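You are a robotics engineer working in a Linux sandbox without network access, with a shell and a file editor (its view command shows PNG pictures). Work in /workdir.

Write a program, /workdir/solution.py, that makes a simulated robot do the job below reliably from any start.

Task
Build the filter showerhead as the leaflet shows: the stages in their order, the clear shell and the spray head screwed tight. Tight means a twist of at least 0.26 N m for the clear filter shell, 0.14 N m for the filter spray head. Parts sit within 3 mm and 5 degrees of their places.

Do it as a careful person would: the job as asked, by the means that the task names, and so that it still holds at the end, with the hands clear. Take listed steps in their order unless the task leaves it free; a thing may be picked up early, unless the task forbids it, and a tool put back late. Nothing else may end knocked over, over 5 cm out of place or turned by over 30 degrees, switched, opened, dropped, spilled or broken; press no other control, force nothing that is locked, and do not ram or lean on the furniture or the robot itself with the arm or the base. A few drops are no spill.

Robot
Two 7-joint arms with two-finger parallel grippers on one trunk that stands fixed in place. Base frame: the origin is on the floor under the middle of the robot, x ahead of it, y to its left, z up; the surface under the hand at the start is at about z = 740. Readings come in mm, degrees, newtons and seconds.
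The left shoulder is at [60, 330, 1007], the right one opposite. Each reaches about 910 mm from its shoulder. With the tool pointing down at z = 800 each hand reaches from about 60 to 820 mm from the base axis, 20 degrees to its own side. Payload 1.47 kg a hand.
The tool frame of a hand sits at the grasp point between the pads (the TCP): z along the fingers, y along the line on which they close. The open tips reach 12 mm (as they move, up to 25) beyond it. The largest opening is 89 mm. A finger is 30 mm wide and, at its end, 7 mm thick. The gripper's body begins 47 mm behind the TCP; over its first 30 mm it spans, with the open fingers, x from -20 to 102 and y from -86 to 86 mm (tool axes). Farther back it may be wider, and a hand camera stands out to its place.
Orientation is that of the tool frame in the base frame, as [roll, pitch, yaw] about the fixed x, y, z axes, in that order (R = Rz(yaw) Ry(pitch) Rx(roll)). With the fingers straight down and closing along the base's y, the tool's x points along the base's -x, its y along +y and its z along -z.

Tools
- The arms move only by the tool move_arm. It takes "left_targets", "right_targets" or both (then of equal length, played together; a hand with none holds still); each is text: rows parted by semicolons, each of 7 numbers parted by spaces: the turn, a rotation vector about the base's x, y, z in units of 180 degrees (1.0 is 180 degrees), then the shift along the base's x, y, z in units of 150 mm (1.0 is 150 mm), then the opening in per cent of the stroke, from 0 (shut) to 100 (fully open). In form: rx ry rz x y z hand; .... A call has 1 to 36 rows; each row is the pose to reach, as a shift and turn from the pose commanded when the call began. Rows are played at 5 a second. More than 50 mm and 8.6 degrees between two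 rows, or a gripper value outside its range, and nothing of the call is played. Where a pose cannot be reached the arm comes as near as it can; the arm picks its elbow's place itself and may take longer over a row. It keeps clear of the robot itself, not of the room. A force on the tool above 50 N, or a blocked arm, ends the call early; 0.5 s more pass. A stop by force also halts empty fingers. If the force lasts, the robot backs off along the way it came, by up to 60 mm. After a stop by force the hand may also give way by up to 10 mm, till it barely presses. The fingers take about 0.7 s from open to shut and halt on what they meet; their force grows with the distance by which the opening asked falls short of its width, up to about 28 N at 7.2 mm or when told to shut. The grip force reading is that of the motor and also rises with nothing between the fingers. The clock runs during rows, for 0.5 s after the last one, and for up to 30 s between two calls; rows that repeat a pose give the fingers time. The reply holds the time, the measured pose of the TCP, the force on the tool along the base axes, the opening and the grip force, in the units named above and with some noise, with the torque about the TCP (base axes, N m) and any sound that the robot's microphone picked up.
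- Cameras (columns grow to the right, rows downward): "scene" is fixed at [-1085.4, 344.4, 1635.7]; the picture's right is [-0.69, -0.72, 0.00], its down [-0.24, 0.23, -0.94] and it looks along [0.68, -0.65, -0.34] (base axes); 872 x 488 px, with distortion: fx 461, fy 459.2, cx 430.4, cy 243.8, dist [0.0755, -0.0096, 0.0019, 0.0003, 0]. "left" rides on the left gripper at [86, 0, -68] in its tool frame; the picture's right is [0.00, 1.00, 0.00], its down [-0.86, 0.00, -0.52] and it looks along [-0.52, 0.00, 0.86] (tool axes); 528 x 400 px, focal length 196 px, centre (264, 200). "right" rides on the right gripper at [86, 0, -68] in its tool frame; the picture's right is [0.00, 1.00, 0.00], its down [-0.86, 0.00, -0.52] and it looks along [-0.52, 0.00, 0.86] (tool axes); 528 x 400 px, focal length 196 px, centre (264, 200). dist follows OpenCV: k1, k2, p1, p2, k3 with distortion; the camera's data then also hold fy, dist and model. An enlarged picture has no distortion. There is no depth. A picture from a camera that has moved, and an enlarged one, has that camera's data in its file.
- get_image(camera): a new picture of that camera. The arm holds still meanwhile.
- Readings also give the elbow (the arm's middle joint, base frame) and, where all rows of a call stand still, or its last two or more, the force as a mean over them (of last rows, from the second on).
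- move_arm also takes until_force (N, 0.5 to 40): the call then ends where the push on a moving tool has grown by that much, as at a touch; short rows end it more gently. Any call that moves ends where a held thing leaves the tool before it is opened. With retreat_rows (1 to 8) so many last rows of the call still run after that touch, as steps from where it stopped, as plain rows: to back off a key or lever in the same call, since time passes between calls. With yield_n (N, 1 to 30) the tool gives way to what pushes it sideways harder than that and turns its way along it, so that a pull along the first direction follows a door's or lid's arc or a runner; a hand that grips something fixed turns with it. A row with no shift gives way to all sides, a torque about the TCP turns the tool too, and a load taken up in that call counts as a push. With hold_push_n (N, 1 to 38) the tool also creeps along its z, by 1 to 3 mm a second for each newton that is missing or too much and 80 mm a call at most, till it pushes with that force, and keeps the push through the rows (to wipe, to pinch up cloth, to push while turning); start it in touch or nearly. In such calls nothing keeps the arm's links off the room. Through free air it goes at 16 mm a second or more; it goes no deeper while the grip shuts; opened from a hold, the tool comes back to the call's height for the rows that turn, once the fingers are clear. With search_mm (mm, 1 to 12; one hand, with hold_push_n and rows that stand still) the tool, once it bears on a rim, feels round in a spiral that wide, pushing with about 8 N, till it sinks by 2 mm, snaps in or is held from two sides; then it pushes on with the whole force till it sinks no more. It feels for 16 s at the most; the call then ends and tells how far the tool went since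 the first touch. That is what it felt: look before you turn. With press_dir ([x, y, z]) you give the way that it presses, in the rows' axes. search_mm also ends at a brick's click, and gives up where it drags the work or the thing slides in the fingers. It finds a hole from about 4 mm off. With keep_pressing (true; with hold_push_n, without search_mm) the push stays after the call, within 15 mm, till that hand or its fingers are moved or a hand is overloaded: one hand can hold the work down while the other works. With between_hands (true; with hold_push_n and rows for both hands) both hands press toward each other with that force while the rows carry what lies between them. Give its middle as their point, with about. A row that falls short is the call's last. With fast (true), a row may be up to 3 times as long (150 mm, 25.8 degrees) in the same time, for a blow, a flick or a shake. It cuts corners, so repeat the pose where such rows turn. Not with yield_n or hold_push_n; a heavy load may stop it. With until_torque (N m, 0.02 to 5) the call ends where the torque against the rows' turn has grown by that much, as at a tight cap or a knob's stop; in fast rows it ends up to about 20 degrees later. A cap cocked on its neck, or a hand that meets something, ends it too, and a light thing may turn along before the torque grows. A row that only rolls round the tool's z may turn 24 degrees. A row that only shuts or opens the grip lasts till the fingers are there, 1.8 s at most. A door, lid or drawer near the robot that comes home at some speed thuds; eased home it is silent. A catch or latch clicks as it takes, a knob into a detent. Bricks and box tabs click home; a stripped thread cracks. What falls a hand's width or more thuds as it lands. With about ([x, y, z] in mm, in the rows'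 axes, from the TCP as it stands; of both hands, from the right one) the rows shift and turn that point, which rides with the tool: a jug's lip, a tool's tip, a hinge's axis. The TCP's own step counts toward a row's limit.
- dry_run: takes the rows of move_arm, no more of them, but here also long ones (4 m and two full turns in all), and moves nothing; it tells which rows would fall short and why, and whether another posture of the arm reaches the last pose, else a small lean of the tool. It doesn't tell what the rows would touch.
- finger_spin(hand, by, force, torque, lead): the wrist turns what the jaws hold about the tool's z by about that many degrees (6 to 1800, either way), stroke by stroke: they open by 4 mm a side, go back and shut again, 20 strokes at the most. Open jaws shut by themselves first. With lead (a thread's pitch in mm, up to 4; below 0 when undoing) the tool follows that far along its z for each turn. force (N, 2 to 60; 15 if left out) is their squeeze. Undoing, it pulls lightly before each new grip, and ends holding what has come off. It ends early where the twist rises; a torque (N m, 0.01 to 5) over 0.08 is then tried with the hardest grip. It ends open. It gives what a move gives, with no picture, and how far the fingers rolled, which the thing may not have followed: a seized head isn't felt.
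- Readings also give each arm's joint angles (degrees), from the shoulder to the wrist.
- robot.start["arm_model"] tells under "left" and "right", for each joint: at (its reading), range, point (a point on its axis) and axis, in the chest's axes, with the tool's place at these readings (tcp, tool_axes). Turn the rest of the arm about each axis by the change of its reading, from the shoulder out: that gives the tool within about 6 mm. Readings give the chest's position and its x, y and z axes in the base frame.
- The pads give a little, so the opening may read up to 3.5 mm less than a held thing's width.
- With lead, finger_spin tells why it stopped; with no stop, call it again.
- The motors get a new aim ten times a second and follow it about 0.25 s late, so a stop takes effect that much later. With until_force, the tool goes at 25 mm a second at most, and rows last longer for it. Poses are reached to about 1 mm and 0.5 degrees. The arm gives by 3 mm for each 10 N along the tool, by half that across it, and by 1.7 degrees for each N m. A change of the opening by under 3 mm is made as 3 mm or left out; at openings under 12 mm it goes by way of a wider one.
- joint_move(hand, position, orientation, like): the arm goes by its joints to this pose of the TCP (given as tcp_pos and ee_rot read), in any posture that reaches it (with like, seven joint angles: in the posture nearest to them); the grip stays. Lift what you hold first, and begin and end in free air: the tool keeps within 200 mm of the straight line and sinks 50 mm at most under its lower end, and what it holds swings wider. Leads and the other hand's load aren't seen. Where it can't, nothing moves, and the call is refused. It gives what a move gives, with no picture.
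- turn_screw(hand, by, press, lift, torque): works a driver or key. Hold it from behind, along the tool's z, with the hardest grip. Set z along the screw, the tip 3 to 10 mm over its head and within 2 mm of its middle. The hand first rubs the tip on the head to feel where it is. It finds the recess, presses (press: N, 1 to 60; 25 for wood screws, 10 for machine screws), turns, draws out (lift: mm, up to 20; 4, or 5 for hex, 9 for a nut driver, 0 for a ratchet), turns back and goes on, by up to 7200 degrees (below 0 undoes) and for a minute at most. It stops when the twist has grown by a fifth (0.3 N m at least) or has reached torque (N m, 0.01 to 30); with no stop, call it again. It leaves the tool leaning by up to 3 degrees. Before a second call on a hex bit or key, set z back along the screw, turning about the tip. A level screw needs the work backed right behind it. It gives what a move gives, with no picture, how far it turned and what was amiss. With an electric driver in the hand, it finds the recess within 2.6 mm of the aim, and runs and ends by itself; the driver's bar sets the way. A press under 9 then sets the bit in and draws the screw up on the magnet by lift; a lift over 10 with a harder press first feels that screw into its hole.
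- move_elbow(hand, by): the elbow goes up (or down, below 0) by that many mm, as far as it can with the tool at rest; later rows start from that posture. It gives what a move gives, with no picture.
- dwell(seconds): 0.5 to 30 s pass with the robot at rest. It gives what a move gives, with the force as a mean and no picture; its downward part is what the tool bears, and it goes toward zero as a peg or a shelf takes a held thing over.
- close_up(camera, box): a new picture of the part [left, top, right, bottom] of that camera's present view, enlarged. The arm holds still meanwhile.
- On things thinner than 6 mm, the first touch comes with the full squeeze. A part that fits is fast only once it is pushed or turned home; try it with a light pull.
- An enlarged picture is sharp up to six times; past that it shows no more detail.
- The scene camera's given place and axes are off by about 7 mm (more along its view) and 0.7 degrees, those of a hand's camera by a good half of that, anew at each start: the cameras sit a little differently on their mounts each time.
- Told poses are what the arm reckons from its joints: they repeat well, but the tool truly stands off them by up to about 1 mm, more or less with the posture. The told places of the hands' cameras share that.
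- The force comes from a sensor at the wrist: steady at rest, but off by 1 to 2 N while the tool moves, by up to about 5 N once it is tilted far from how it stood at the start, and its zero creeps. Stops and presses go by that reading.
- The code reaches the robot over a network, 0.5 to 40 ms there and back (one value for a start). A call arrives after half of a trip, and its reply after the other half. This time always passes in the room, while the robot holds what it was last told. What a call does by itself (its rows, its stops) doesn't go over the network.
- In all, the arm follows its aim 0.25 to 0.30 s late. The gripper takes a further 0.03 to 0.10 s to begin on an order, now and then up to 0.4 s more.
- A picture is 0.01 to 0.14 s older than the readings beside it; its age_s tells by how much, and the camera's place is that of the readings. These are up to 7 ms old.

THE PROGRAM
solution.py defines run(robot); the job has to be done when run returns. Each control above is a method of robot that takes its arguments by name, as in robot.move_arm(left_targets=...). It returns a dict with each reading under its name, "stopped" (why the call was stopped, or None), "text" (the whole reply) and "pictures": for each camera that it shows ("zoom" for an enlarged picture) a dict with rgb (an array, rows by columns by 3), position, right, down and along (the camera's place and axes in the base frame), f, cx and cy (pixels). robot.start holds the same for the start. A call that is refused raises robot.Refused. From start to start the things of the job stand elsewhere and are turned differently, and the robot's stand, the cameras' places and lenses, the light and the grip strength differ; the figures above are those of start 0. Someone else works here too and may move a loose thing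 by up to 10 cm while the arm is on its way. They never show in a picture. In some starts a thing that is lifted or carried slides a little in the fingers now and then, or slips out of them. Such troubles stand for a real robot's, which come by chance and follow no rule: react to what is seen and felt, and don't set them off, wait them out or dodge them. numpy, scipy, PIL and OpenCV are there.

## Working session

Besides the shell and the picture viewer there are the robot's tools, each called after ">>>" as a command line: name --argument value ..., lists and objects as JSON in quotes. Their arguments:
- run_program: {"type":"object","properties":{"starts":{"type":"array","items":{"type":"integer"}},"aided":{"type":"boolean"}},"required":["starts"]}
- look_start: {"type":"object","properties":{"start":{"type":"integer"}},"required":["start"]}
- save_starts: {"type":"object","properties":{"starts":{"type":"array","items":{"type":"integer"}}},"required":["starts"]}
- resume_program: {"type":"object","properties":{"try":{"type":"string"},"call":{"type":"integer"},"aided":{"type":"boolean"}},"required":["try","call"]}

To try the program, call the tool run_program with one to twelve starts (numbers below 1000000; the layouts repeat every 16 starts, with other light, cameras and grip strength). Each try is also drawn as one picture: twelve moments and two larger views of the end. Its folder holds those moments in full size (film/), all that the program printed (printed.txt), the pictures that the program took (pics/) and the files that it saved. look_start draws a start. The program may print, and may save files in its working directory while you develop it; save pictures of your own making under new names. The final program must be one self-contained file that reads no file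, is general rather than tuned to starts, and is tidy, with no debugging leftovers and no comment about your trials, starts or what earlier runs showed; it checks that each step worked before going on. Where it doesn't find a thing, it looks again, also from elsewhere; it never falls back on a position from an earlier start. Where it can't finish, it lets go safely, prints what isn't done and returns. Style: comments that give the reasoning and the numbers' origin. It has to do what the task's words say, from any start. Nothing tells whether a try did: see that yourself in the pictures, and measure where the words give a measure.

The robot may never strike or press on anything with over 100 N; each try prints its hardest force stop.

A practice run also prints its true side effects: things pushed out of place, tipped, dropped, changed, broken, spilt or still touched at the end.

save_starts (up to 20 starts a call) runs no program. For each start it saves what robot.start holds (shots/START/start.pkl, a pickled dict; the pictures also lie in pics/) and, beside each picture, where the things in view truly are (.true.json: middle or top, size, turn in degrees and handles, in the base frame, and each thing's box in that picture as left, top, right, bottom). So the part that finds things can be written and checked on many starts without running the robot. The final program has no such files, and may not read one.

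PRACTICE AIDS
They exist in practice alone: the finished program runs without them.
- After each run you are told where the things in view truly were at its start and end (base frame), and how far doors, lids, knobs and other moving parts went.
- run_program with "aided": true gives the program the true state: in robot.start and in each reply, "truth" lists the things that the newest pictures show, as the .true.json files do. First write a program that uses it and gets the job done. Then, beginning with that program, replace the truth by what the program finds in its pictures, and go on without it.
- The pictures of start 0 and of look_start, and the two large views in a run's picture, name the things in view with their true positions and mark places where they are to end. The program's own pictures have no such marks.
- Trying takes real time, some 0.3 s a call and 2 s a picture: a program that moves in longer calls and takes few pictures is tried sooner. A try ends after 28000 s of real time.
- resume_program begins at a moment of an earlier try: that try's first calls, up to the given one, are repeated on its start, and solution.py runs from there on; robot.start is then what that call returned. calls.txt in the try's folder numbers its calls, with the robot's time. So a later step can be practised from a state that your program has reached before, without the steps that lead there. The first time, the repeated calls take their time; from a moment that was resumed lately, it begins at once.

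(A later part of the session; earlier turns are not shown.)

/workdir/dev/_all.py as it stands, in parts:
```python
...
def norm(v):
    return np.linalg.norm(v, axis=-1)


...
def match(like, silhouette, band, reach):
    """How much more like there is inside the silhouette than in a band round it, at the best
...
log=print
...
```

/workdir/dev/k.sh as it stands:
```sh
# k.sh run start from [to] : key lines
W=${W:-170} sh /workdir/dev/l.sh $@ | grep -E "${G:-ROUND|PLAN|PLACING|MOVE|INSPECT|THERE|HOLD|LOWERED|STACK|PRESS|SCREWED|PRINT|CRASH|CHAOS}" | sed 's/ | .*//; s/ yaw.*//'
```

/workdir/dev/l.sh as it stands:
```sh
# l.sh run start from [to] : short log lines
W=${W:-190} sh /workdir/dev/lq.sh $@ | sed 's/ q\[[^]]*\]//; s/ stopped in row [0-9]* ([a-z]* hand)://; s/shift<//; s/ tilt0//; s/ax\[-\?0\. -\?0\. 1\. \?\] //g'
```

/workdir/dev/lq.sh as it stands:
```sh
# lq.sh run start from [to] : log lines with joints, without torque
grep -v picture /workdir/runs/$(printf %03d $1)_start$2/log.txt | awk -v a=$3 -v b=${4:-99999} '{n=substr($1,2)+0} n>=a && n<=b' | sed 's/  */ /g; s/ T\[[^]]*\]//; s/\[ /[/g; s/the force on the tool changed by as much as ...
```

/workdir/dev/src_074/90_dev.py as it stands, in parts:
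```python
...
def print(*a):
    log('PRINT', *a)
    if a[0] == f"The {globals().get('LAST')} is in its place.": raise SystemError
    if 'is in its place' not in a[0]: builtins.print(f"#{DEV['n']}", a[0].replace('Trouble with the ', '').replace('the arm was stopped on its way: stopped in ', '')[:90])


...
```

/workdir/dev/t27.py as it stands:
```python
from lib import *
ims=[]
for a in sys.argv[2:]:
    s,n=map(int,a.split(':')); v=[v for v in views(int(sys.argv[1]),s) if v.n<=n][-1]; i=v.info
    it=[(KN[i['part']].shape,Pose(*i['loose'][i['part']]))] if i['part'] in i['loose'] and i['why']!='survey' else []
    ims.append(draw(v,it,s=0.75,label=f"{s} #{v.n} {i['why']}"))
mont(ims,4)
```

View /workdir/dev/a.png

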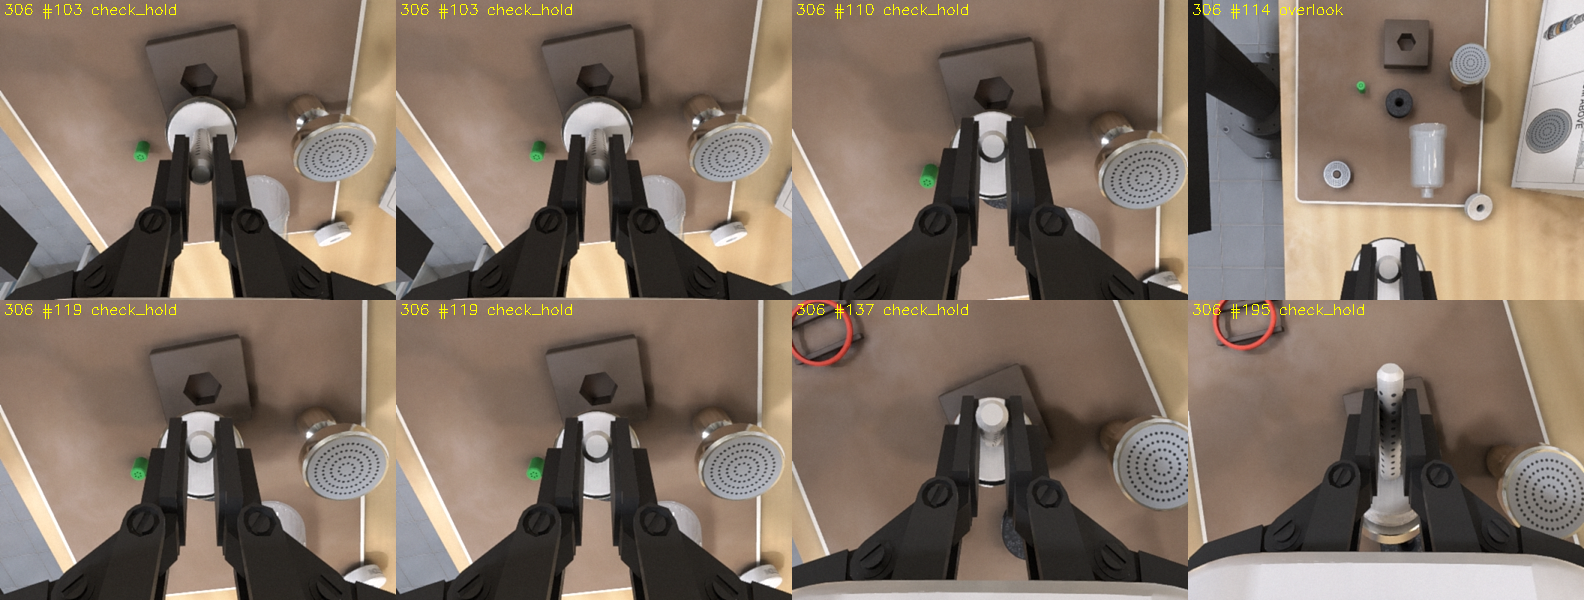

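```bash
cd /workdir/dev; cat > t46.py <<'E'
import re,glob,numpy as np,collections
np.set_printoptions(suppress=True,precision=2,linewidth=200)
P=r'\[([^\]]*)\] ax\[([^\]]*)\] q([\d.-]+)'
S=collections.defaultdict(list)
for f in sorted(glob.glob('/workdir/runs/0[4-7]*/log.txt')):
    run=int(f.split('/')[-2][:3])
    if run not in (45,49,54,63,73,74): continue
    first=False
    for l in open(f):
        if ' THERE ' in l or 'PLAN ' in l: first=True
        m=re.match(r'#(\d+) HOLD ([a-z ]+) '+P+' -> '+P+r'([^|]*)',l)
        if m and first:
            first=False
            a,ax,q,b,bx,r=[np.array(x.split(),float) for x in m.groups()[2:8]]
            t=np.degrees(np.linalg.norm(np.cross(ax,bx))); k=m[2].split()[-1]
            S[k].append((q[0],r[0],b[2]-a[2],t))
            if abs(b[2]-a[2])>2.5 or t>5 and k!='seal' or r[0]<q[0]-.2: print(f.split('/')[-2],m[1],m[2],b-a,t.round(1),q,r,m[9][:70].strip())
for k,v in S.items():
    v=np.array(v); print(k,len(v),'q',np.percentile(v[:,1],[0,5,25,50]),'dq',np.percentile(v[:,1]-v[:,0],[0,5,25,50]))
E
python t46.py; grep -c "" /dev/null; grep -h -E "left the tool" ../runs/07[34]*/log.txt | grep -v PRINT | cut -c1-150;  grep -l -E "left the tool" ../runs/0{45,49,54,63,73,74}*/log.txt | wc -l;  ls ../runs/0{45,49,54,63,73,74}*/log.txt | wc -l
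```

```text
049_start34 355 shell [ 0.3  0.6 -3.6] 0.8 [0.85] [0.69] ERR[ 0.   0.1 -0.3] true tilt 1 yaw 79.0
049_start40 451 shell [ 0.1 -0.2 -0.3] 0.6 [0.91] [0.68] ERR[-0.  -1.2 -0.2] true tilt 1 yaw 97.0
049_start46 362 shell [ 0.7 -0.3 -0.3] 0.6 [0.91] [0.67] ERR[ 0.6 -0.3  0.4] true tilt 0 yaw 75.0
054_start73 405 restrictor [ 0.2 -0.4  0.1] 0.0 [0.94] [0.66] ERR[ 0.7  0.  -0.8] true tilt 0 yaw 71.0
054_start77 366 shell [0.2 0.3 0. ] 0.0 [0.88] [0.65] ERR[ 0.  -0.3 -0.2] true tilt 0 yaw -98.0
054_start77 441 restrictor [ 0.   1.6 -1.4] 8.1 [0.94] [0.96] ERR[ 0.7  1.7 -1.6] true tilt 0 yaw -175.0
063_start80 413 shell [-0.1 -0.4 -0.4] 0.6 [0.89] [0.65] ERR[-0.4  0.6 -0.4] true tilt 0 yaw 74.0
063_start86 441 restrictor [ 0.2 -0.1 -0.7] 7.5 [0.95] [0.85] ERR[ 0.3 -1.7 -1.5] true tilt 0 yaw -86.0
073_start201 348 mineral stage [ 0.6 -0.5 -4.1] 0.6 [0.91] [0.92] 
073_start201 466 restrictor [-0.1 -0.2 -1.3] 5.4 [0.93] [0.9] 
073_start207 239 lower screen [-0.1 -0.2 -0.3] 1.7 [0.89] [0.64] 
073_start208 462 restrictor [ 0.1 -0.1 -0.6] 5.4 [0.88] [0.88] 
073_start208 487 spray head [ 0.  -0.1 -6.4] 0.0 [0.83] [0.83] 
074_start306 103 base [ -6.3 -35.2 -16.1] 9.3 [0.86] [0.52] 
074_start307 440 upper screen [ 0.5 -0.1 -0.1] 1.8 [0.88] [0.58] 
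074_start307 466 shell [ 0.4 -1.9 -5.6] 1.1 [0.8] [0.86] 
074_start309 137 seal [-0.2 -0.4  0. ] 0.8 [0.93] [0.7] 
074_start309 514 spray head [ 0.1 -2.6 -9.5] 8.0 [0.87] [0.56] 
074_start311 106 base [0.5 1.2 0.4] 1.7 [0.85] [0.26] 
074_start311 309 lower screen [ 0.2  1.6 -0.9] 5.2 [0.88] [0.71] 
074_start318 232 lower screen [0.3 1.7 5.6] 0.6 [0.65] [0.92] 
base 61 q [0.26 0.76 0.81 0.83] dq [-0.59 -0.1  -0.06 -0.04]
seal 63 q [0.7  0.73 0.8  0.86] dq [-0.23 -0.12 -0.05 -0.01]
screen 121 q [0.58 0.81 0.86 0.88] dq [-0.3  -0.08 -0.03  0.  ]
stage 237 q [0.8  0.83 0.87 0.9 ] dq [-0.14 -0.09 -0.05 -0.03]
shell 52 q [0.65 0.68 0.74 0.78] dq [-0.24 -0.23 -0.14 -0.1 ]
restrictor 51 q [0.66 0.78 0.83 0.88] dq [-0.28 -0.16 -0.11 -0.04]
head 50 q [0.56 0.76 0.84 0.87] dq [-0.31 -0.07 -0.02  0.01]
0
#185       shift<lower<press<advance l t304.8/411 p[547.1  66.6 805.6] w195 tilt0 F[0.9 0.9 2.6] T[0.04 0.08 0.01] op42.9 g0.8 q[ 34  28  -6 108   4  
#168       shift<lower<press<advance r t287.8/393 p[446.1  52.6 813.8] w195 tilt0 F[0.  1.1 2.1] T[0.11 0.01 0.  ] op44.5 g0.7 q[ 43  25   2 110  -2  
#182       shift<lower<press<advance r t314.5/433 p[392.1  68.  806.8] w15 tilt0 F[0.3 0.5 1.8] T[ 0.04 -0.04  0.02] op42.8 g0.4 q[ 16  27  36 116 -22
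#197       shift<lower<press<advance r t326.1/429 p[533.5 -81.2 805.4] w15 tilt1 F[-0.8 -0.6  2.9] T[-0.01 -0.09 -0.02] op43.2 g1.3 q[  24   24    4  
#207       shift<lower<press<advance r t344.8/454 p[586.8 -97.3 806. ] w195 tilt0 F[0.4 0.4 0.4] T[ 0.05 -0.07 -0.03] op42.9 g0.4 q[ 47  34 -27 102  2
#189       shift<lower<press<advance r t323.8/415 p[450.1  29.2 806.6] w45 tilt0 F[-0.4  0.4  1. ] T[ 0.07 -0.08  0.  ] op42.8 g0.5 q[ 30  24  13 114 
#194       shift<lower<press<advance r t330.0/422 p[ 525.8 -131.9  815. ] w30 tilt0 F[ 0.3 -0.5  1.6] T[ 0.1  -0.08 -0.01] op46.0 g0.1 q[  -6   22   3
#241       shift<lower<press<advance r t414.1/528 p[ 526.2 -131.6  806.1] w30 tilt0 F[0.4 0.1 1.6] T[ 0.13 -0.07  0.02] op43.6 g0.9 q[  -6   23   30  
#197       shift<lower<press<advance l t329.9/427 p[541.1  21.9 806. ] w195 tilt0 F[1.1 0.  1.2] T[-0.06  0.11  0.02] op42.7 g0.8 q[ 39  31  -7 103   
#205       shift<lower<press<advance r t344.5/475 p[533.5 -82.  805.6] w15 tilt0 F[ 0.4 -0.3  2.5] T[-0.01 -0.06 -0.01] op43.1 g0.1 q[   1   28   28  
#339       shift<lower<press<advance r t561.1/779 p[ 523.2 -137.2  815.7] w15 tilt0 F[-1.3  0.1  2.9] T[ 0.   -0.04 -0.02] op45.9 g0.1 q[  37   19  -1
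#353       shift<lower<press<advance r t587.8/803 p[ 523.3 -137.1  815.4] w15 tilt0 F[0.1 0.3 1.4] T[ 0.01 -0.1  -0.01] op46.4 g0.7 q[  36   19  -14  
#376       shift<lower<press<advance r t627.5/849 p[ 523.3 -137.9  813.5] w15 tilt1 F[ 0.7 -0.7  2.1] T[-0.02 -0.11 -0.04] op45.9 g0.0 q[  34   19  -1
#409       shift<lower<press<advance r t688.9/928 p[ 578.2 -151.5  807.8] w195 tilt0 F[0.  0.1 1.8] T[ 0.02 -0.04  0.  ] op42.4 g1.6 q[ 53  32 -37 109
#163       shift<lower<press<advance r t280.8/390 p[490.1  28.8 814.1] w30 tilt0 F[-0.3 -0.5  1.6] T[-0.07  0.   -0.04] op46.0 g0.0 q[ 17  30  26 106 
#166       shift<lower<press<advance r t285.3/400 p[490.1  28.8 813.8] w30 tilt1 F[0.7 1.1 0.6] T[-0.02 -0.03  0.01] op42.8 g0.2 q[ 17  30  26 106 -18
#185       shift<lower<press<advance r t318.4/441 p[489.1  28.8 810.2] w30 tilt0 F[1.  1.4 0.8] T[0.   0.01 0.02] op43.2 g1.0 q[ 16  31  26 106 -18  4
#289       follow<travel<vantage<locate_stack r t495.1/642 p[634.  -40.2 798.6] w90 tilt0 F[ 0.3  0.4 -0.6] T[-0.07  0.03 -0.01] op0.0 g20.3 q[ 32  45
#326       shift<pick<fetch<advance r t564.3/706 p[633.3 -39.6 795. ] w90 tilt0 F[ 0.1  0.4 -0.4] T[-0.06  0.02 -0.02] op0.0 g3.3 q[ 18  45  13  81 -1
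#182       shift<lower<press<advance r t330.1/444 p[597.  -87.5 810.8] w300 tilt0 F[-0.1  0.2  2.5] T[ 0.03 -0.12  0.01] op43.2 g0.2 q[ 52  38 -34  97
#205       shift<lower<press<advance r t377.6/495 p[596.9 -88.6 809.9] w300 tilt0 F[-0.7 -0.5  1.8] T[ 0.   -0.12 -0.01] op42.8 g0.0 q[ 52  38 -33  97
#227       shift<lower<press<advance r t425.1/553 p[597.2 -88.  806.5] w300 tilt0 F[0.1 0.1 0.6] T[ 0.01 -0.13 -0.01] op42.4 g0.5 q[ 52  38 -33  98  2
#211       shift<lower<press<advance r t372.9/514 p[496.5 -97.1 810.9] w195 tilt0 F[0.  0.  1.7] T[-0.05  0.14  0.01] op46.7 g0.1 q[ 10  19  18 122  -
#214       shift<lower<press<advance r t377.4/524 p[496.6 -97.  807.1] w195 tilt0 F[0.3 0.7 1.7] T[ 0.01  0.06 -0.03] op42.9 g0.4 q[ 10  19  18 122  -
#271       shift<lower<press<advance r t486.0/652 p[542.4 -32.5 805.9] w15 tilt0 F[0.6 0.5 1.1] T[0.   0.01 0.  ] op42.6 g1.1 q[-107  -41  131  103   
#188       shift<lower<press<advance l t317.5/457 p[577.4  62.3 813.6] w195 tilt0 F[ 1.3 -0.3  0.9] T[ 0.04  0.1  -0.01] op46.0 g0.1 q[ 30  32  -2 100
#191       shift<lower<press<advance l t322.0/466 p[577.4  61.3 810.7] w195 tilt0 F[1.3 0.7 0.7] T[0.01 0.1  0.  ] op42.8 g0.0 q[ 30  32  -2 100   1  
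#202       shift<lower<press<advance l t341.6/489 p[523.9  46.8 812.6] w15 tilt1 F[ 0.2 -0.6  0.6] T[-0.01  0.02  0.01] op43.2 g1.1 q[   2   29   32  
#223       shift<lower<press<advance l t378.2/532 p[523.4  47.2 806.5] w15 tilt0 F[ 0.2 -0.8  0.8] T[-0.02  0.02 -0.01] op42.0 g0.9 q[   1   30   33  
#232       shift<lower<press<advance l t395.8/553 p[578.6  62.2 805.7] w195 tilt0 F[ 1.3 -0.9  2.8] T[-0.07  0.06  0.03] op41.2 g1.0 q[ 28  33  -1 100
#192       shift<lower<press<advance r t338.8/479 p[391.9  67.6 814. ] w15 tilt0 F[1.1 0.4 1.5] T[ 0.01 -0.02  0.  ] op46.4 g0.3 q[  36   22   15  116
#214       shift<lower<press<advance r t375.6/516 p[391.9  67.3 812.2] w15 tilt0 F[1.1 0.9 0.7] T[ 0.04 -0.04  0.  ] op46.0 g0.8 q[  35   22   16  116
#238       shift<lower<press<advance r t420.1/580 p[392.3  67.8 805.4] w15 tilt0 F[-0.9 -0.9  3.6] T[-0.02 -0.02 -0.02] op43.1 g0.5 q[  34   23   16  
38
66
```

```bash
cd /workdir/dev; sh k.sh 74 310 424 520; sh k.sh 74 318 215 335; OMP_NUM_THREADS=1 python t27.py 74 310:433 310:437 310:447 310:499 318:222 318:226 318:232 318:260
```

```text
#425 STACK shell [-0.15 0.88 -0. ] [469. -40.1 782.1] ax[0. -0.01 1. ] q0.90 True
#425 PRINT The shell is in its place.
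#430 PLAN restrictor right 35 hold [0. 0. 35.] ax[0. 0. -1.] q0.00 winding 150 gap 31.4
#432 INSPECT restrictor [437.2 -138.3 748.1] q0.86 -> [437.4 -137.9 748.2] q0.87 
#437 THERE [-0. -0.05 0.08] [437.4 -137.9 748.3] q0.95 
#437 PRINT Trouble with the restrictor: it lies the other way round.
#441 MOVE restrictor [531.3 -245.2 754.9] ax[0. 1. 0.] q0.00
#442 PLAN restrictor right 115 hold [3.5 0. 18. ] ax[-0.71 0. 0.71] q0.00 winding 90 gap 31.4
#444 INSPECT restrictor [437.4 -137.9 766.3] ax[0. 0. -1.] q0.95 -> [437.5 -138. 766.7] ax[0. 0. -1.] q0.95 
#447 THERE [-0.25 0.08 0.05] [437.3 -138. 766.8] ax[0. 0. -1.] q0.82 
#447 PRINT Trouble with the restrictor: it lies the other way round.
#452 PLAN restrictor right 36 hold [0. 0. 35.] ax[0. 0. -1.] q0.00 winding 150 gap 31.4
#454 INSPECT restrictor [437.3 -137.9 748.8] q0.82 -> [437.7 -137.6 748.9] q0.84 
#459 THERE [0.11 -0.18 0. ] [437.8 -137.8 748.9] q0.95 
#459 PRINT Trouble with the restrictor: it lies the other way round.
#463 MOVE restrictor [530.7 -245.4 754.9] ax[0. 1. 0.] q0.00
#464 PLAN restrictor right 115 hold [3.5 0. 18. ] ax[-0.71 0. 0.71] q0.00 winding 90 gap 31.4
#466 INSPECT restrictor [437.8 -137.8 766.9] ax[0. 0. -1.] q0.95 -> [437.6 -137.9 767.3] ax[0. 0. -1.] q0.96 
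#469 THERE [-0.09 -0.09 0.05] [437.5 -138. 767.3] ax[0. 0. -1.] q0.88 
#469 PRINT Trouble with the restrictor: it lies the other way round.
#474 PLAN restrictor right 36 hold [0. 0. 35.] ax[0. 0. -1.] q0.00 winding 150 gap 31.4
#476 INSPECT restrictor [437.5 -137.9 749.3] q0.88 -> [438. -137.5 749.4] q0.95 
#479 THERE [-0.02 0.14 -0.05] [437.9 -137.4 749.3] q0.94 
#479 PRINT Trouble with the restrictor: it lies the other way round.
#483 MOVE restrictor [531.3 -245.2 754.9] ax[0. 1. 0.] q0.00
#484 PLAN restrictor right 116 hold [3.5 0. 18. ] ax[-0.71 0. 0.71] q0.00 winding 90 gap 31.4
#486 INSPECT restrictor [437.9 -137.5 767.3] ax[0. 0. -1.] q0.94 -> [437.4 -138.1 767.8] ax[-0. -0.01 -1. ] q0.97 
#489 THERE [0.29 0.07 0.05] [437.7 -138. 767.9] ax[-0. -0.01 -1. ] q0.97 
#489 PRINT Trouble with the restrictor: it lies the other way round.
#494 PLAN restrictor right 36 hold [0. 0. 35.] ax[0. 0. -1.] q0.00 winding 30 gap 31.4
#496 INSPECT restrictor [437.7 -138.1 749.9] ax[0. 0.01 1. ] q0.97 -> [437.9 -137.8 748.2] q0.94 
#500 THERE [0.02 0.18 0.05] [437.9 -137.6 748.3] q0.94 
#502 PLACING restrictor 11 winding 90 fall 0.0
#506 HOLD restrictor [469.3 -40.7 912.3] q0.94 -> [469.5 -41. 912.5] q0.93
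#509 LOWERED restrictor short -0.1 
#513 STACK restrictor [0.28 1.01 0.97] [469.3 -39.8 887.1] q0.96 True
#513 PRINT The restrictor is in its place.
#518 PLAN spray head left 19 hold [0. 0. 64.] ax[0. 0. -1.] q0.00 winding 90 gap 75.6
#520 INSPECT spray head [586.7 220.3 748.2] q0.75 -> [587. 221.4 748.4] q0.82 
#218 PLAN lower screen right 36 hold [0. 0. 20.8] ax[0. 0. -1.] q0.00 winding 60 gap 62.7
#220 INSPECT lower screen [409.6 -258.1 755.1] q0.86 -> [411.2 -258.3 755.1] q0.75 
#226 THERE [-0.11 -0.24 0.18] [411.1 -258.5 755.2] q0.65 
#228 PLACING lower screen 22 winding 90 fall 11.6
#232 HOLD lower screen [516.1 -40.4 889.5] q0.65 -> [516.4 -38.7 895.1] ax[-0. -0.01 1. ] q0.92
#238 LOWERED lower screen short 5.0 
#240 HOLD lower screen [517. -39.7 879.2] q0.92 -> [517.3 -39.6 879. ] ax[0. 0.01 1. ] q0.88
#246 LOWERED lower screen short 4.7 
#248 HOLD lower screen [517.3 -39.7 879.5] ax[-0. -0.01 1. ] q0.88 -> [517.1 -39.9 879.3] ax[-0. -0.01 1. ] q0.91
#251 LOWERED lower screen short 4.8 
#253 HOLD lower screen [517.2 -40.4 879.7] q0.91 -> [517.7 -40.1 879.7] q0.91
#256 LOWERED lower screen short 4.7 
#258 HOLD lower screen [518.1 -39. 879. ] q0.91 -> [517.8 -39.3 879.2] q0.90
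#263 LOWERED lower screen short 5.0 
#265 HOLD lower screen [517.6 -39.4 879.3] ax[-0.01 -0.01 1. ] q0.90 -> [517.6 -39.4 879.3] ax[-0.01 -0.01 1. ] q0.90
#269 LOWERED lower screen short 4.7 
#271 HOLD lower screen [517.2 -40.1 880. ] q0.90 -> [517.3 -40.1 879.8] q0.92
#275 LOWERED lower screen short 4.4 
#277 HOLD lower screen [517.1 -39.9 879.9] q0.92 -> [517. -40. 880.] q0.92
#282 LOWERED lower screen short 4.9 
#284 HOLD lower screen [517.2 -39.6 879. ] ax[-0.01 -0. 1. ] q0.92 -> [517. -39.8 879. ] ax[-0.01 -0. 1. ] q0.91
#289 LOWERED lower screen short 5.0 
#291 HOLD lower screen [517. -39.6 879.1] ax[-0.01 -0. 1. ] q0.91 -> [516.9 -39.8 878.9] ax[-0.01 -0. 1. ] q0.92
#295 LOWERED lower screen short 4.6 
#297 HOLD lower screen [517.2 -40.4 880.4] q0.92 -> [517.5 -40.4 880.5] q0.89
#301 LOWERED lower screen short 4.6 
#303 HOLD lower screen [516.9 -40.7 879.4] q0.89 -> [516.7 -40.6 879.4] ax[-0.01 0. 1. ] q0.91
#307 LOWERED lower screen short 4.7 
#308 PRINT Trouble with the lower screen: it doesn't go in.
#313 PRINT Trouble with the lower screen: there is no room to put it in.
#325 PLAN lower screen right 36 hold [0. 0. 20.8] ax[0. 0. -1.] q0.00 winding 60 gap 62.7
#327 INSPECT lower screen [412.3 -258. 755.1] q0.75 -> [411. -258.1 755. ] q0.73 
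#331 THERE [0.68 -0.58 0.18] [411.6 -258.7 755.1] q0.61 
#333 PLACING lower screen 22 winding 90 fall 11.0
```

View /workdir/dev/a.png

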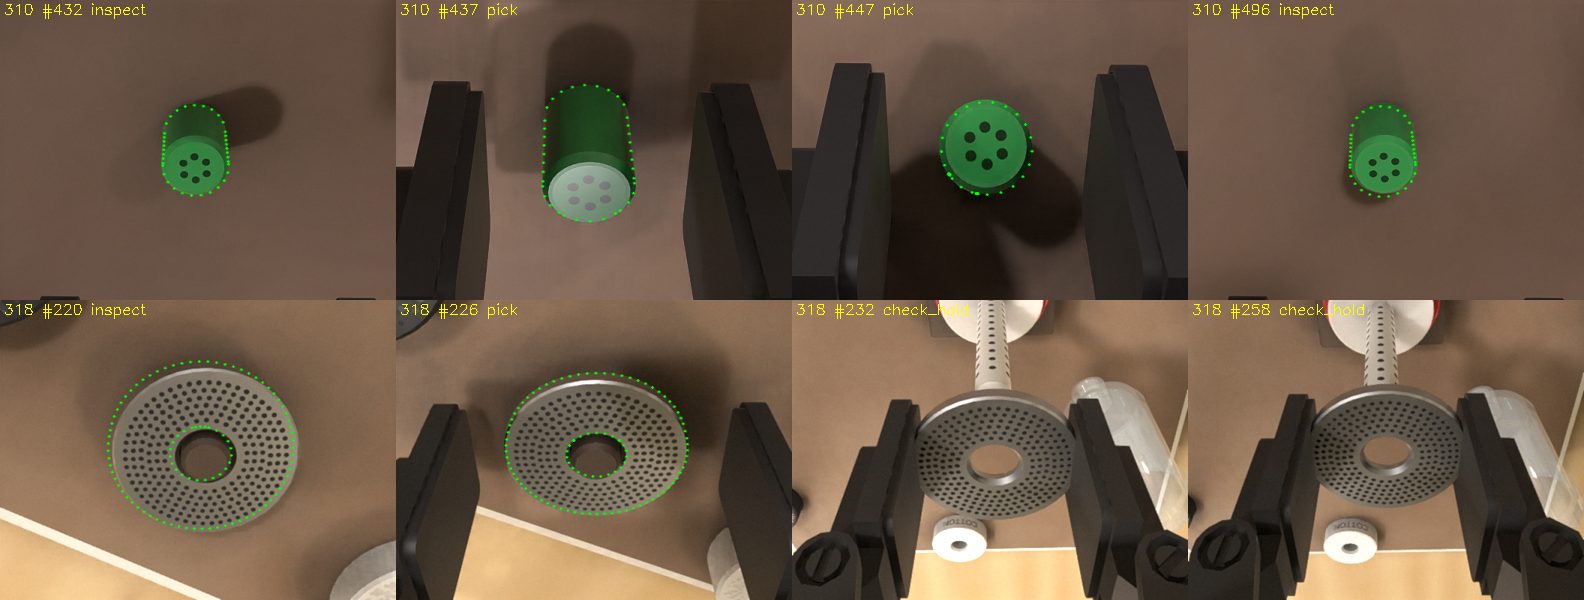

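```bash
cd /workdir/dev; grep -E "CAL|frame|panels" ../runs/074_start318/log.txt | head -12 | cut -c1-220; sh l.sh 74 318 218 240 | sed 's/ | .*//'; sh l.sh 74 318 308 350 | grep -v -E "still|like|settle<"| sed 's/ | .*//'; grep -h panels ../runs/074*/log.txt | cut -c1-70; grep -h -B1 panels ../runs/074*/log.txt | grep frame
```

```text
#4    frame [490. -40. 748.] 1.87 82 0.9
#7    frame [ 715.6 -116.7  740. ] 8.3 64 0.67
#25 CAL left 8 [  0.55   0.55  -6.62  -0.38  -0.56  -0.34 515.51 -40.72 763.5 ] [0.16 0.11 0.09 0.35 0.08 0.17 0.16 0.13]
#44 CAL right 8 [ -1.56   2.16   1.82   0.17  -0.45   0.4  515.79 -40.96 763.5 ] [0.24 0.11 0.08 0.18 0.29 0.32 0.16 0.16]
#47    frame [ 713.4 -121.1  740. ] 7.43 64 0.94
#47    panels 0.1 ('cotton', 'copper', 'carbon', 'mineral') [0.1  0.84 1.07 0.83] [0.87 0.08 0.93 1.34] [0.93 0.83 0.07 0.8 ] [0.65 1.27 0.9  0.1 ]
#51    frame [490.66 -40.66 747.5 ] 1.04 72 0.89
#74    frame [490.65 -41.3  747.5 ] 1.04 73 0.9
#103    frame [490.95 -41.18 747.5 ] 1.04 72 0.9
#217    frame [491.29 -41.3  747.5 ] 1.04 72 0.9
#312    frame [491.37 -41.02 747.5 ] 1.04 72 0.9
#324    frame [491.37 -41.02 747.5 ] 1.04 72 0.92
#218 follow<travel<park<use l t371 p[329.7 430.1 1066.9] w60 F[-0.4 0.4 -0.2] op88.8 g0.1
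#218 PLAN lower screen right 36 hold [0. 0. 20.8] ax[0. 0. -1.] q0.00 winding 60 gap 62.7
#219 follow<travel<pick<fetch r t374 p[408.7 -257.1 846. ] w60 F[0.9 0.2 0.1] op63.2 g0.1
#220 INSPECT lower screen [409.6 -258.1 755.1] q0.86 -> [411.2 -258.3 755.1] q0.75 
#221 follow<settle<pick<fetch r t375 p[411.3 -259.5 835. ] w60 F[0.5 0. 0.4] op63.2 g0.2
#222 settle<pick<fetch<advance r t376 p[411.6 -258. 836.2] w60 F[0.3 0.3 0. ] op63.2 g0.1
#223 settle<pick<fetch<advance r t378 p[411.6 -258. 836.2] w60 F[0.4 0.5 0.6] op63.2 g0.0
#224 settle<pick<fetch<advance r t379 p[411.5 -258. 836.1] w60 F[0.3 0.5 0.2] op63.2 g0.1
#225 lower<pick<fetch r t382 p[411.4 -258.1 775.8] w60 F[0.3 0.3 0.5] op63.2 g0.1
#226 THERE [-0.11 -0.24 0.18] [411.1 -258.5 755.2] q0.65 
#227 grip<pick<fetch r t384 p[411.3 -258.2 775.7] w60 F[0.5 0.3 0.5] op41.5 g27.7
#228 pick<fetch<advance r t385 p[411.5 -258. 795.5] w60 F[-0.1 0.3 0.1] op41.5 g27.4
#228 PLACING lower screen 22 winding 90 fall 11.6
#229 follow<travel<vantage<locate_stack r t388 p[515.2 -60.7 909.9] w90 F[0.1 0.3 0. ] op41.2 g27.6
#230 LOCATE [1.08 0.28 0.81] [516.4 -40.7 748.3] q0.66 
#231 follow<travel<insert<advance r t390 p[516.1 -40.3 910. ] w90 F[0.2 0.1 0.4] op41.2 g27.2
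#232 HOLD lower screen [516.1 -40.4 889.5] q0.65 -> [516.4 -38.7 895.1] ax[-0. -0.01 1. ] q0.92
#233 follow<settle<insert<advance r t391 p[516.4 -42.5 887.6] w90 F[0.5 0.4 0.1] op41.2 g27.4
#234 settle<insert<advance<build r t393 p[516.7 -42.4 887.5] w90 tilt1 F[0.2 0.2 0.1] op41.2 g27.1
#235 settle<insert<advance<build r t394 p[516. -41.3 887.8] w90 tilt1 F[0.3 0.3 -0.1] op41.2 g27.1
#236 settle<insert<advance<build r t395 p[516.5 -42.3 886.9] w90 tilt1 F[0.3 0.2 -0.1] op41.2 g27.6
#237 lower<insert<advance r t401 p[516.6 -41.4 823. ] w90 tilt1 F[0. 0.3 0.8] op41.2 g28.3 (force)
#238 lower<insert<advance r t402 p[516.5 -40.9 823. ] w90 tilt1 F[-0.3 0.1 0.7] op41.2 g27.2 (force)
#238 LOWERED lower screen short 5.0 
#239 insert<advance<build r t404 p[516.8 -41.1 894.2] w90 tilt1 F[0.3 0.4 -0.2] op41.2 g26.9
#240 HOLD lower screen [517. -39.7 879.2] q0.92 -> [517.3 -39.6 879. ] ax[0. 0.01 1. ] q0.88
#308 insert<advance<build r t537 p[517. -41.3 895. ] w90 F[0.5 0.8 0. ] op41.2 g27.6
#308 PRINT Trouble with the lower screen: it doesn't go in.
#309 follow<travel<overlook<survey r t540 p[490.6 -335.8 1087.9] w90 tilt28 F[0.7 0.6 0. ] op41.2 g27.0
#310 follow<travel<overlook<survey l t543 p[492.6 253.2 1088.6] w90 tilt28 F[-0.6 0.3 0.1] op88.8 g0.1
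#312 frame [491.37 -41.02 747.5 ] 1.04 72 0.9
#313 follow<travel<park<use l t546 p[329.2 430.3 1066.7] w60 F[-0.6 0.1 -0.1] op88.8 g0.0
#313 PRINT Trouble with the lower screen: there is no room to put it in.
#314 follow<travel<let_go<build r t549 p[411.7 -259.1 794.7] w75 F[0.9 0.4 0.1] op41.2 g26.6
#317 lower<let_go<build r t553 p[412.6 -259.3 772.3] w75 F[0.4 0.3 0.7] op41.2 g26.6 (force)
#318 lower<let_go<build r t554 p[412.6 -259.2 772.3] w75 F[-0.6 0.4 2.9] op41.2 g26.7
#319 grip<release<let_go r t556 p[412.5 -259.1 770.8] w75 F[0.6 0. 0.2] op52.5 g0.1
#320 release<let_go<build r t557 p[412.2 -259.2 787.9] w75 F[0.3 0.5 -0.1] op52.5 g0.0
#321 follow<travel<overlook<survey r t560 p[491. -335.8 1088.5] w90 tilt28 F[0.8 0.3 0.6] op52.5 g0.0
#322 follow<travel<overlook<survey l t563 p[492.1 253.2 1087.4] w90 tilt28 F[-0.7 0.4 -0.2] op88.8 g0.0
#324 frame [491.37 -41.02 747.5 ] 1.04 72 0.92
#325 follow<travel<park<use l t568 p[329.9 430.2 1068. ] w60 F[-0.5 0.4 0. ] op88.8 g0.1
#325 PLAN lower screen right 36 hold [0. 0. 20.8] ax[0. 0. -1.] q0.00 winding 60 gap 62.7
#326 follow<travel<pick<fetch r t571 p[412.2 -257.8 845.9] w60 F[0.5 0.4 0.4] op62.5 g0.0
#327 INSPECT lower screen [412.3 -258. 755.1] q0.75 -> [411. -258.1 755. ] q0.73 
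#330 lower<pick<fetch r t576 p[411.6 -258.5 775.8] w60 F[0.5 0.4 0.3] op62.5 g0.1
#331 THERE [0.68 -0.58 0.18] [411.6 -258.7 755.1] q0.61 
#332 grip<pick<fetch r t578 p[411.7 -258.4 776.1] w60 F[1. 0.5 0.3] op44.5 g27.7
#333 pick<fetch<advance r t579 p[411.9 -258.4 796. ] w60 F[0.2 0.2 0.1] op44.5 g27.5
#333 PLACING lower screen 22 winding 90 fall 11.0
#334 follow<travel<vantage<locate_stack r t582 p[516.3 -60.4 910.5] w90 F[0.3 0.2 0.5] op44.5 g28.0
#335 LOCATE [0.17 0.19 0.85] [516.6 -40.5 748.4] q0.63 
#336 follow<travel<insert<advance r t584 p[516.4 -40.4 910.5] w90 F[0.3 0.3 -0.1] op44.5 g27.6
#337 HOLD lower screen [516.4 -40.5 889.5] q0.61 -> [516.6 -40.8 889.3] ax[-0.02 -0.03 1. ] q0.74
#343 lower<insert<advance r t596 p[516.6 -39.3 823.6] w90 tilt2 F[0.3 -0.6 1.3] op44.5 g27.5
#343 LOWERED lower screen short -0.1 
#344 grip<release<insert r t597 p[516.5 -39.3 823.5] w90 tilt2 F[0.7 0.4 0.4] op53.2 g0.1
#345 release<insert<advance r t598 p[516.5 -39.5 834.4] w90 tilt2 F[0.6 0.5 0.2] op53.2 g0.0
#346 follow<travel<vantage<seen_on_stack r t600 p[516.3 32.4 917.5] w90 tilt15 F[0.8 0.2 0.4] op53.2 g0.0
#347 STACK lower screen [-0.26 -0.01 1.35] [516.3 -40.4 792.9] ax[0. 0.01 1. ] q0.82 True
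#347 PRINT The lower screen is in its place.
#348 follow<travel<overlook<survey r t604 p[490.8 -336.6 1087.5] w90 tilt28 F[0.8 0.4 0.5] op53.2 g0.0
#349 follow<travel<overlook<survey l t607 p[492.3 254.1 1087.8] w90 tilt28 F[-1.1 0.5 -0.5] op88.8 g0.0
#45    panels 0.13 ('cotton', 'copper', 'carbon', 'mineral') [0.05 0.8
#45    panels 0.1 ('cotton', 'copper', 'carbon', 'mineral') [0.06 0.88
#44    panels 0.08 ('cotton', 'copper', 'carbon', 'mineral') [0.07 0.8
#45    panels 0.08 ('cotton', 'copper', 'carbon', 'mineral') [0.04 0.8
#44    panels 0.1 ('cotton', 'copper', 'carbon', 'mineral') [0.06 0.86
#44    panels 0.08 ('cotton', 'copper', 'carbon', 'mineral') [0.08 0.8
#45    panels 0.07 ('cotton', 'copper', 'carbon', 'mineral') [0.07 0.8
#47    panels 0.11 ('cotton', 'copper', 'carbon', 'mineral') [0.11 0.8
#44    panels 0.06 ('cotton', 'copper', 'carbon', 'mineral') [0.06 0.8
#45    panels 0.08 ('cotton', 'copper', 'carbon', 'mineral') [0.08 0.8
#44    panels 0.12 ('cotton', 'copper', 'carbon', 'mineral') [0.07 0.8
#47    panels 0.1 ('cotton', 'copper', 'carbon', 'mineral') [0.1  0.84
#45    frame [754.5 -33.3 740. ] 8.3 64 0.94
#45    frame [ 761.2 -168.9  740. ] -8.47 64 0.95
#44    frame [722.3  30.1 740. ] -11.6 64 0.97
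#45    frame [802.2   1.1 740. ] -4.38 64 0.95
#44    frame [632.3 -92.3 740. ] -2.26 64 0.97
#44    frame [650.1  -7.8 740. ] -2.6 64 0.97
#45    frame [752.3   6.6 740. ] -4.55 64 0.95
#47    frame [622.4 -82.2 740. ] -7.81 64 1.0
#44    frame [745.6 -26.7 740. ] -5.94 64 0.89
#45    frame [ 795.6 -152.3  740. ] 0.69 64 0.97
#44    frame [583.4   3.3 740. ] -2.26 64 0.97
#47    frame [ 713.4 -121.1  740. ] 7.43 64 0.94
```

```bash
cd /workdir/dev; cat >> t46.py <<'E'
for k,v in S.items():
    v=np.array(v); print(k,'dz',np.percentile(v[:,2],[0,5,50,95,100]),'tilt',np.percentile(v[:,3],[50,75,95,100]))
E
python t46.py | tail -7; cat src/90_dev.py; cat x7.py; cat resume.py
```

```text
base dz [-16.1  -0.3   0.3   0.7   0.9] tilt [0.57 0.81 1.15 9.33]
seal dz [-1.5   0.    1.2   2.29  2.5 ] tilt [0.57 0.81 1.71 2.43]
screen dz [-0.9 -0.3  0.2  0.6  5.6] tilt [0.57 0.81 1.72 5.16]
stage dz [-4.1 -0.4  0.   0.3  0.6] tilt [0.   0.57 0.81 1.28]
shell dz [-5.6 -1.9 -0.1  0.5  0.6] tilt [0.57 0.57 0.96 1.81]
restrictor dz [-1.4  -0.8  -0.1   0.35  0.5 ] tilt [0.57 0.81 5.44 8.1 ]
head dz [-9.5  -0.41  0.1   0.5   0.7 ] tilt [0.   0.57 0.57 8.04]


import pickle, sys, time, builtins, traceback
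np.set_printoptions(suppress=True, precision=2, linewidth=250)
DEV = dict(n=0, truth={}, views=[], file=open('log.txt', 'w'), t=time.time(), keep=True)


def log(*a):
    builtins.print(f"#{DEV['n']}", *a, file=DEV['file'], flush=True)


def print(*a):
    log('PRINT', *a)
    if a[0] == f"The {globals().get('LAST')} is in its place.": raise SystemError
    if 'is in its place' not in a[0]: builtins.print(f"#{DEV['n']}", a[0].replace('Trouble with the ', '').replace('the arm was stopped on its way: stopped in ', '')[:90])


def trace(a, r):
    extra = [l for l in r['text'].split('\n') if not l.startswith(('left_', 'right_', 'chest', 'time_s', 'head pan', 'stops so far', 'truth')) and 'joints allow' not in l]
    f = sys._getframe(2); names = []
    while f and len(names) < 4 and f.f_code.co_name not in ('run', 'install'):
        if f.f_code.co_name not in ('play', 'call'): names.append(f.f_code.co_name)
        f = f.f_back
    log(f"      {'<'.join(names)} {a.side[0]} t{r['time_s']}/{time.time()-DEV['t']:.0f} p{np.round(a.hand.origin,1)} w{a.winding(a.hand):.0f} tilt{angle(a.hand.axes[:,2],-UP):.0f} F{a.force} T{a.torque} op{a.opening} g{r[a.side+'_gripper_force']} q{a.joints.round().astype(int)}", *[e[:200] for e in extra])


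def versus(part, pose):
    n = part.name.split(); n = n[0] if n[-1] == 'stage' else n[-1]
    c = pose.at(part.shape.height / 2)
    ts = [t for k, t in DEV['truth'].items() if k.startswith(n)]
    if not ts: return ''
    t = min(ts, key=lambda t: norm(c - t['centre']))
    return f"ERR{np.round(c - t['centre'], 1)} true tilt {t['tilt']} yaw {t['yaw']}" + ('' if t['n'] == DEV['n'] else f" (of #{t['n']})")


class Spy:
    def __init__(s, robot):
        s._r = robot; s.start = robot.start; s.Refused = robot.Refused; s._note(robot.start)
    def _note(s, r):
        for t in r.get('truth') or []:
            n = t['name'].split()
            n = n[0] if n[-1] == 'stage' else n[-1]
            if n == 'screen': n += str(sum(u['name'] == t['name'] for u in r['truth'][:r['truth'].index(t)]))
            DEV['truth'][n] = dict(t, n=DEV['n'])
    def __getattr__(s, k):
        def f(**kw):
            DEV['n'] += 1
            r = getattr(s._r, k)(**kw); s._note(r); return r
        return f


def _names(d): return {p.name: (q.foot, q.axis) for p, q in d.items()}
_vi = View.__init__
def _init(s, pic, arm):
    _vi(s, pic, arm); s.n = DEV['n']; job = DEV['job']; t = job.table
    f = sys._getframe(2)
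    while f.f_code.co_name.startswith(('look', '<')): f = f.f_back
    part = f.f_locals.get('part') or arm.part
    log('      picture', len(DEV['views']), f.f_code.co_name, arm.side)
    DEV['views'].append(dict(n=s.n, side=arm.side, hand=(s.hand.origin, s.hand.axes, s.opening), mount=arm.mount_error, offset=arm.offset, brown=arm.brown,
        why=f.f_code.co_name, part=part and part.name, hold=arm.part and (arm.hold.foot, arm.hold.axis), truths=dict(DEV['truth']),
        board=t and (t.board.origin, t.board.axes), leaflet=t and t.leaflet and (t.leaflet.origin, t.leaflet.axes), loose=t and _names(t.loose), built=t and len(t.built), fast=t and [p.name for p in t.fast]))
    if len(DEV['views']) == 1: DEV['views'][0].update(model=arm.robot.start['arm_model'], lens={a.side: {q: a.lens[q] for q in ('f', 'cx', 'cy')} for a in job.arms})
View.__init__ = _init
_ji = Job.__init__
def _jinit(s, robot): DEV['job'] = s; _ji(s, robot)
Job.__init__ = _jinit
_run = run
def run(robot):
    t = time.time()
    try: _run(Spy(robot))
    except SystemError: pass
    except Exception: log('CRASH', traceback.format_exc()); builtins.print('CRASH', traceback.format_exc()[-90:])
    finally:
        pickle.dump(DEV['views'], open('views.pkl', 'wb'))
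        builtins.print(DEV['n'], 'calls', len(DEV['views']), 'pictures', round(time.time() - t), 's, cpu', round(time.process_time()))
_done = {}
def _mode(job):
    arm = job.arm; part = arm.part
    if part not in _done:
        rng = np.random.default_rng(int(abs(arm.mount_error).sum() * 1e6) + len(_done))
        p = {STAGE: .2, SEAL: .35, SCREEN: .35}.get(part.shape, .6)
        _done[part] = [rng.choice(['carry', 'over', 'over']) if rng.random() < p else None, rng]
    return _done[part]
def _drop(job, m):
    arm, rng = job.arm, m[1]; part = arm.part; log('CHAOS', part.name, m[0]); m[0] = None
    x, y, z = arm.hand.axes.T; s = rng.choice([-1, 1]); foot = arm.hand.world(arm.hold).foot
    goal = arm.hand.turned(y * s * rng.uniform(0, 20), foot).shifted(unit(x * [1, 1, 0] + 1e-6) * rng.choice([-1, 1]) * rng.uniform(0, 10))
    arm.play([(turn_of(h.axes @ arm.hand.axes.T), h.origin - arm.hand.origin) for h in arm.way(arm.hand, goal, 5)], until_force=4)
    arm.grip(part.width + 10)
    raise Failure('chaos')
_ch = Job.check_hold
def _check(self):
    v = _ch(self); m = _mode(self)
    if m[0] == 'over':
        self.arm.shift(-UP * m[1].uniform(0, 10)); _drop(self, m)
    return v
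Job.check_hold = _check
_ls = Job.locate_stack
def _locate(self, over):
    m = _mode(self)
    if m[0] == 'carry':
        way = self.route(self.arm, over)
        self.arm.follow(way[:max(1, int(len(way) * m[1].uniform(.1, .9)))]); _drop(self, m)
    _ls(self, over)
Job.locate_stack = _locate
def print(*a):
    log('PRINT', *a)
    if 'Stopped' in a[0] or 'built' in a[0]: builtins.print(a[0][:70])
"""resume.py run:start:call[:last part] ... [extra.py] : dev build that goes on from the state at the last picture up to any of these calls"""
import sys,pickle,base64,os,glob
S={}
for a in [a for a in sys.argv[1:] if ':' in a]:
    run,start,call=map(int,a.split(':')[:3]); d=f'/workdir/runs/{run:03d}_start{start}'
    V=[v for v in pickle.load(open(d+'/views.pkl','rb')) if v['n']<=call]; v=V[-1]
    per={side:[w for w in V if w['side']==side][-1] for side in ('left','right')}
    t=[float(l.split()[1]) for l in open(d+'/calls.txt') if l.split()[0]==str(call)][0]
    S[t]=dict(n=call,last=(a.split(':')+[''])[3].replace('_',' '),v={k:v[k] for k in ('board','leaflet','loose','built','side')},fast=v.get('fast',[]),per={k:{q:w[q] for q in ('mount','offset','brown')} for k,w in per.items()},model=V[0]['model'],lens=V[0]['lens'])
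print(list(S))
open('/workdir/dev/_res.py','w').write(f'''
import base64
ALL = pickle.loads(base64.b64decode({base64.b64encode(pickle.dumps(S))!r}))
def _resumed(s, robot):
    RES = ALL[min(ALL, key=lambda t: abs(t - robot.start['time_s']))]; globals()['LAST'] = RES['last']
    robot.start = dict(robot.start, arm_model=RES['model'], pictures={{k: dict(l, rgb=np.zeros((400, 528, 3))) for k, l in RES['lens'].items()}})
    _jinit(s, robot); v = RES['v']; DEV['n'] = RES['n']
    s.parts = kit(['cotton', 'copper', 'carbon', 'mineral']); s.table = Table(Frame(*v['board'])); s.table.leaflet = Frame(*v['leaflet'])
    s.table.built = s.parts[:v['built']]; s.table.loose = {{p: Pose(*v['loose'][p.name], .8) for p in s.parts if p.name in v['loose']}}
    s.table.fast = {{p for p in s.parts if p.name in RES['fast']}}
    for a in s.arms:
        a.mount_error, a.offset, a.brown = (RES['per'][a.side][q] for q in ('mount', 'offset', 'brown')); a.read(robot.start); a.gap = a.opening
        if a.side == v['side']: s.arm = a
Job.__init__ = _resumed
Job.prepare = lambda s: None
_sv = Job.survey
def _first(s, w): Job.survey = _sv
Job.survey = _first
Job.cramped = lambda s, p: False
''')
os.system('sh /workdir/dev/build.sh _res.py '+' '.join(a for a in sys.argv[1:] if ':' not in a))
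```

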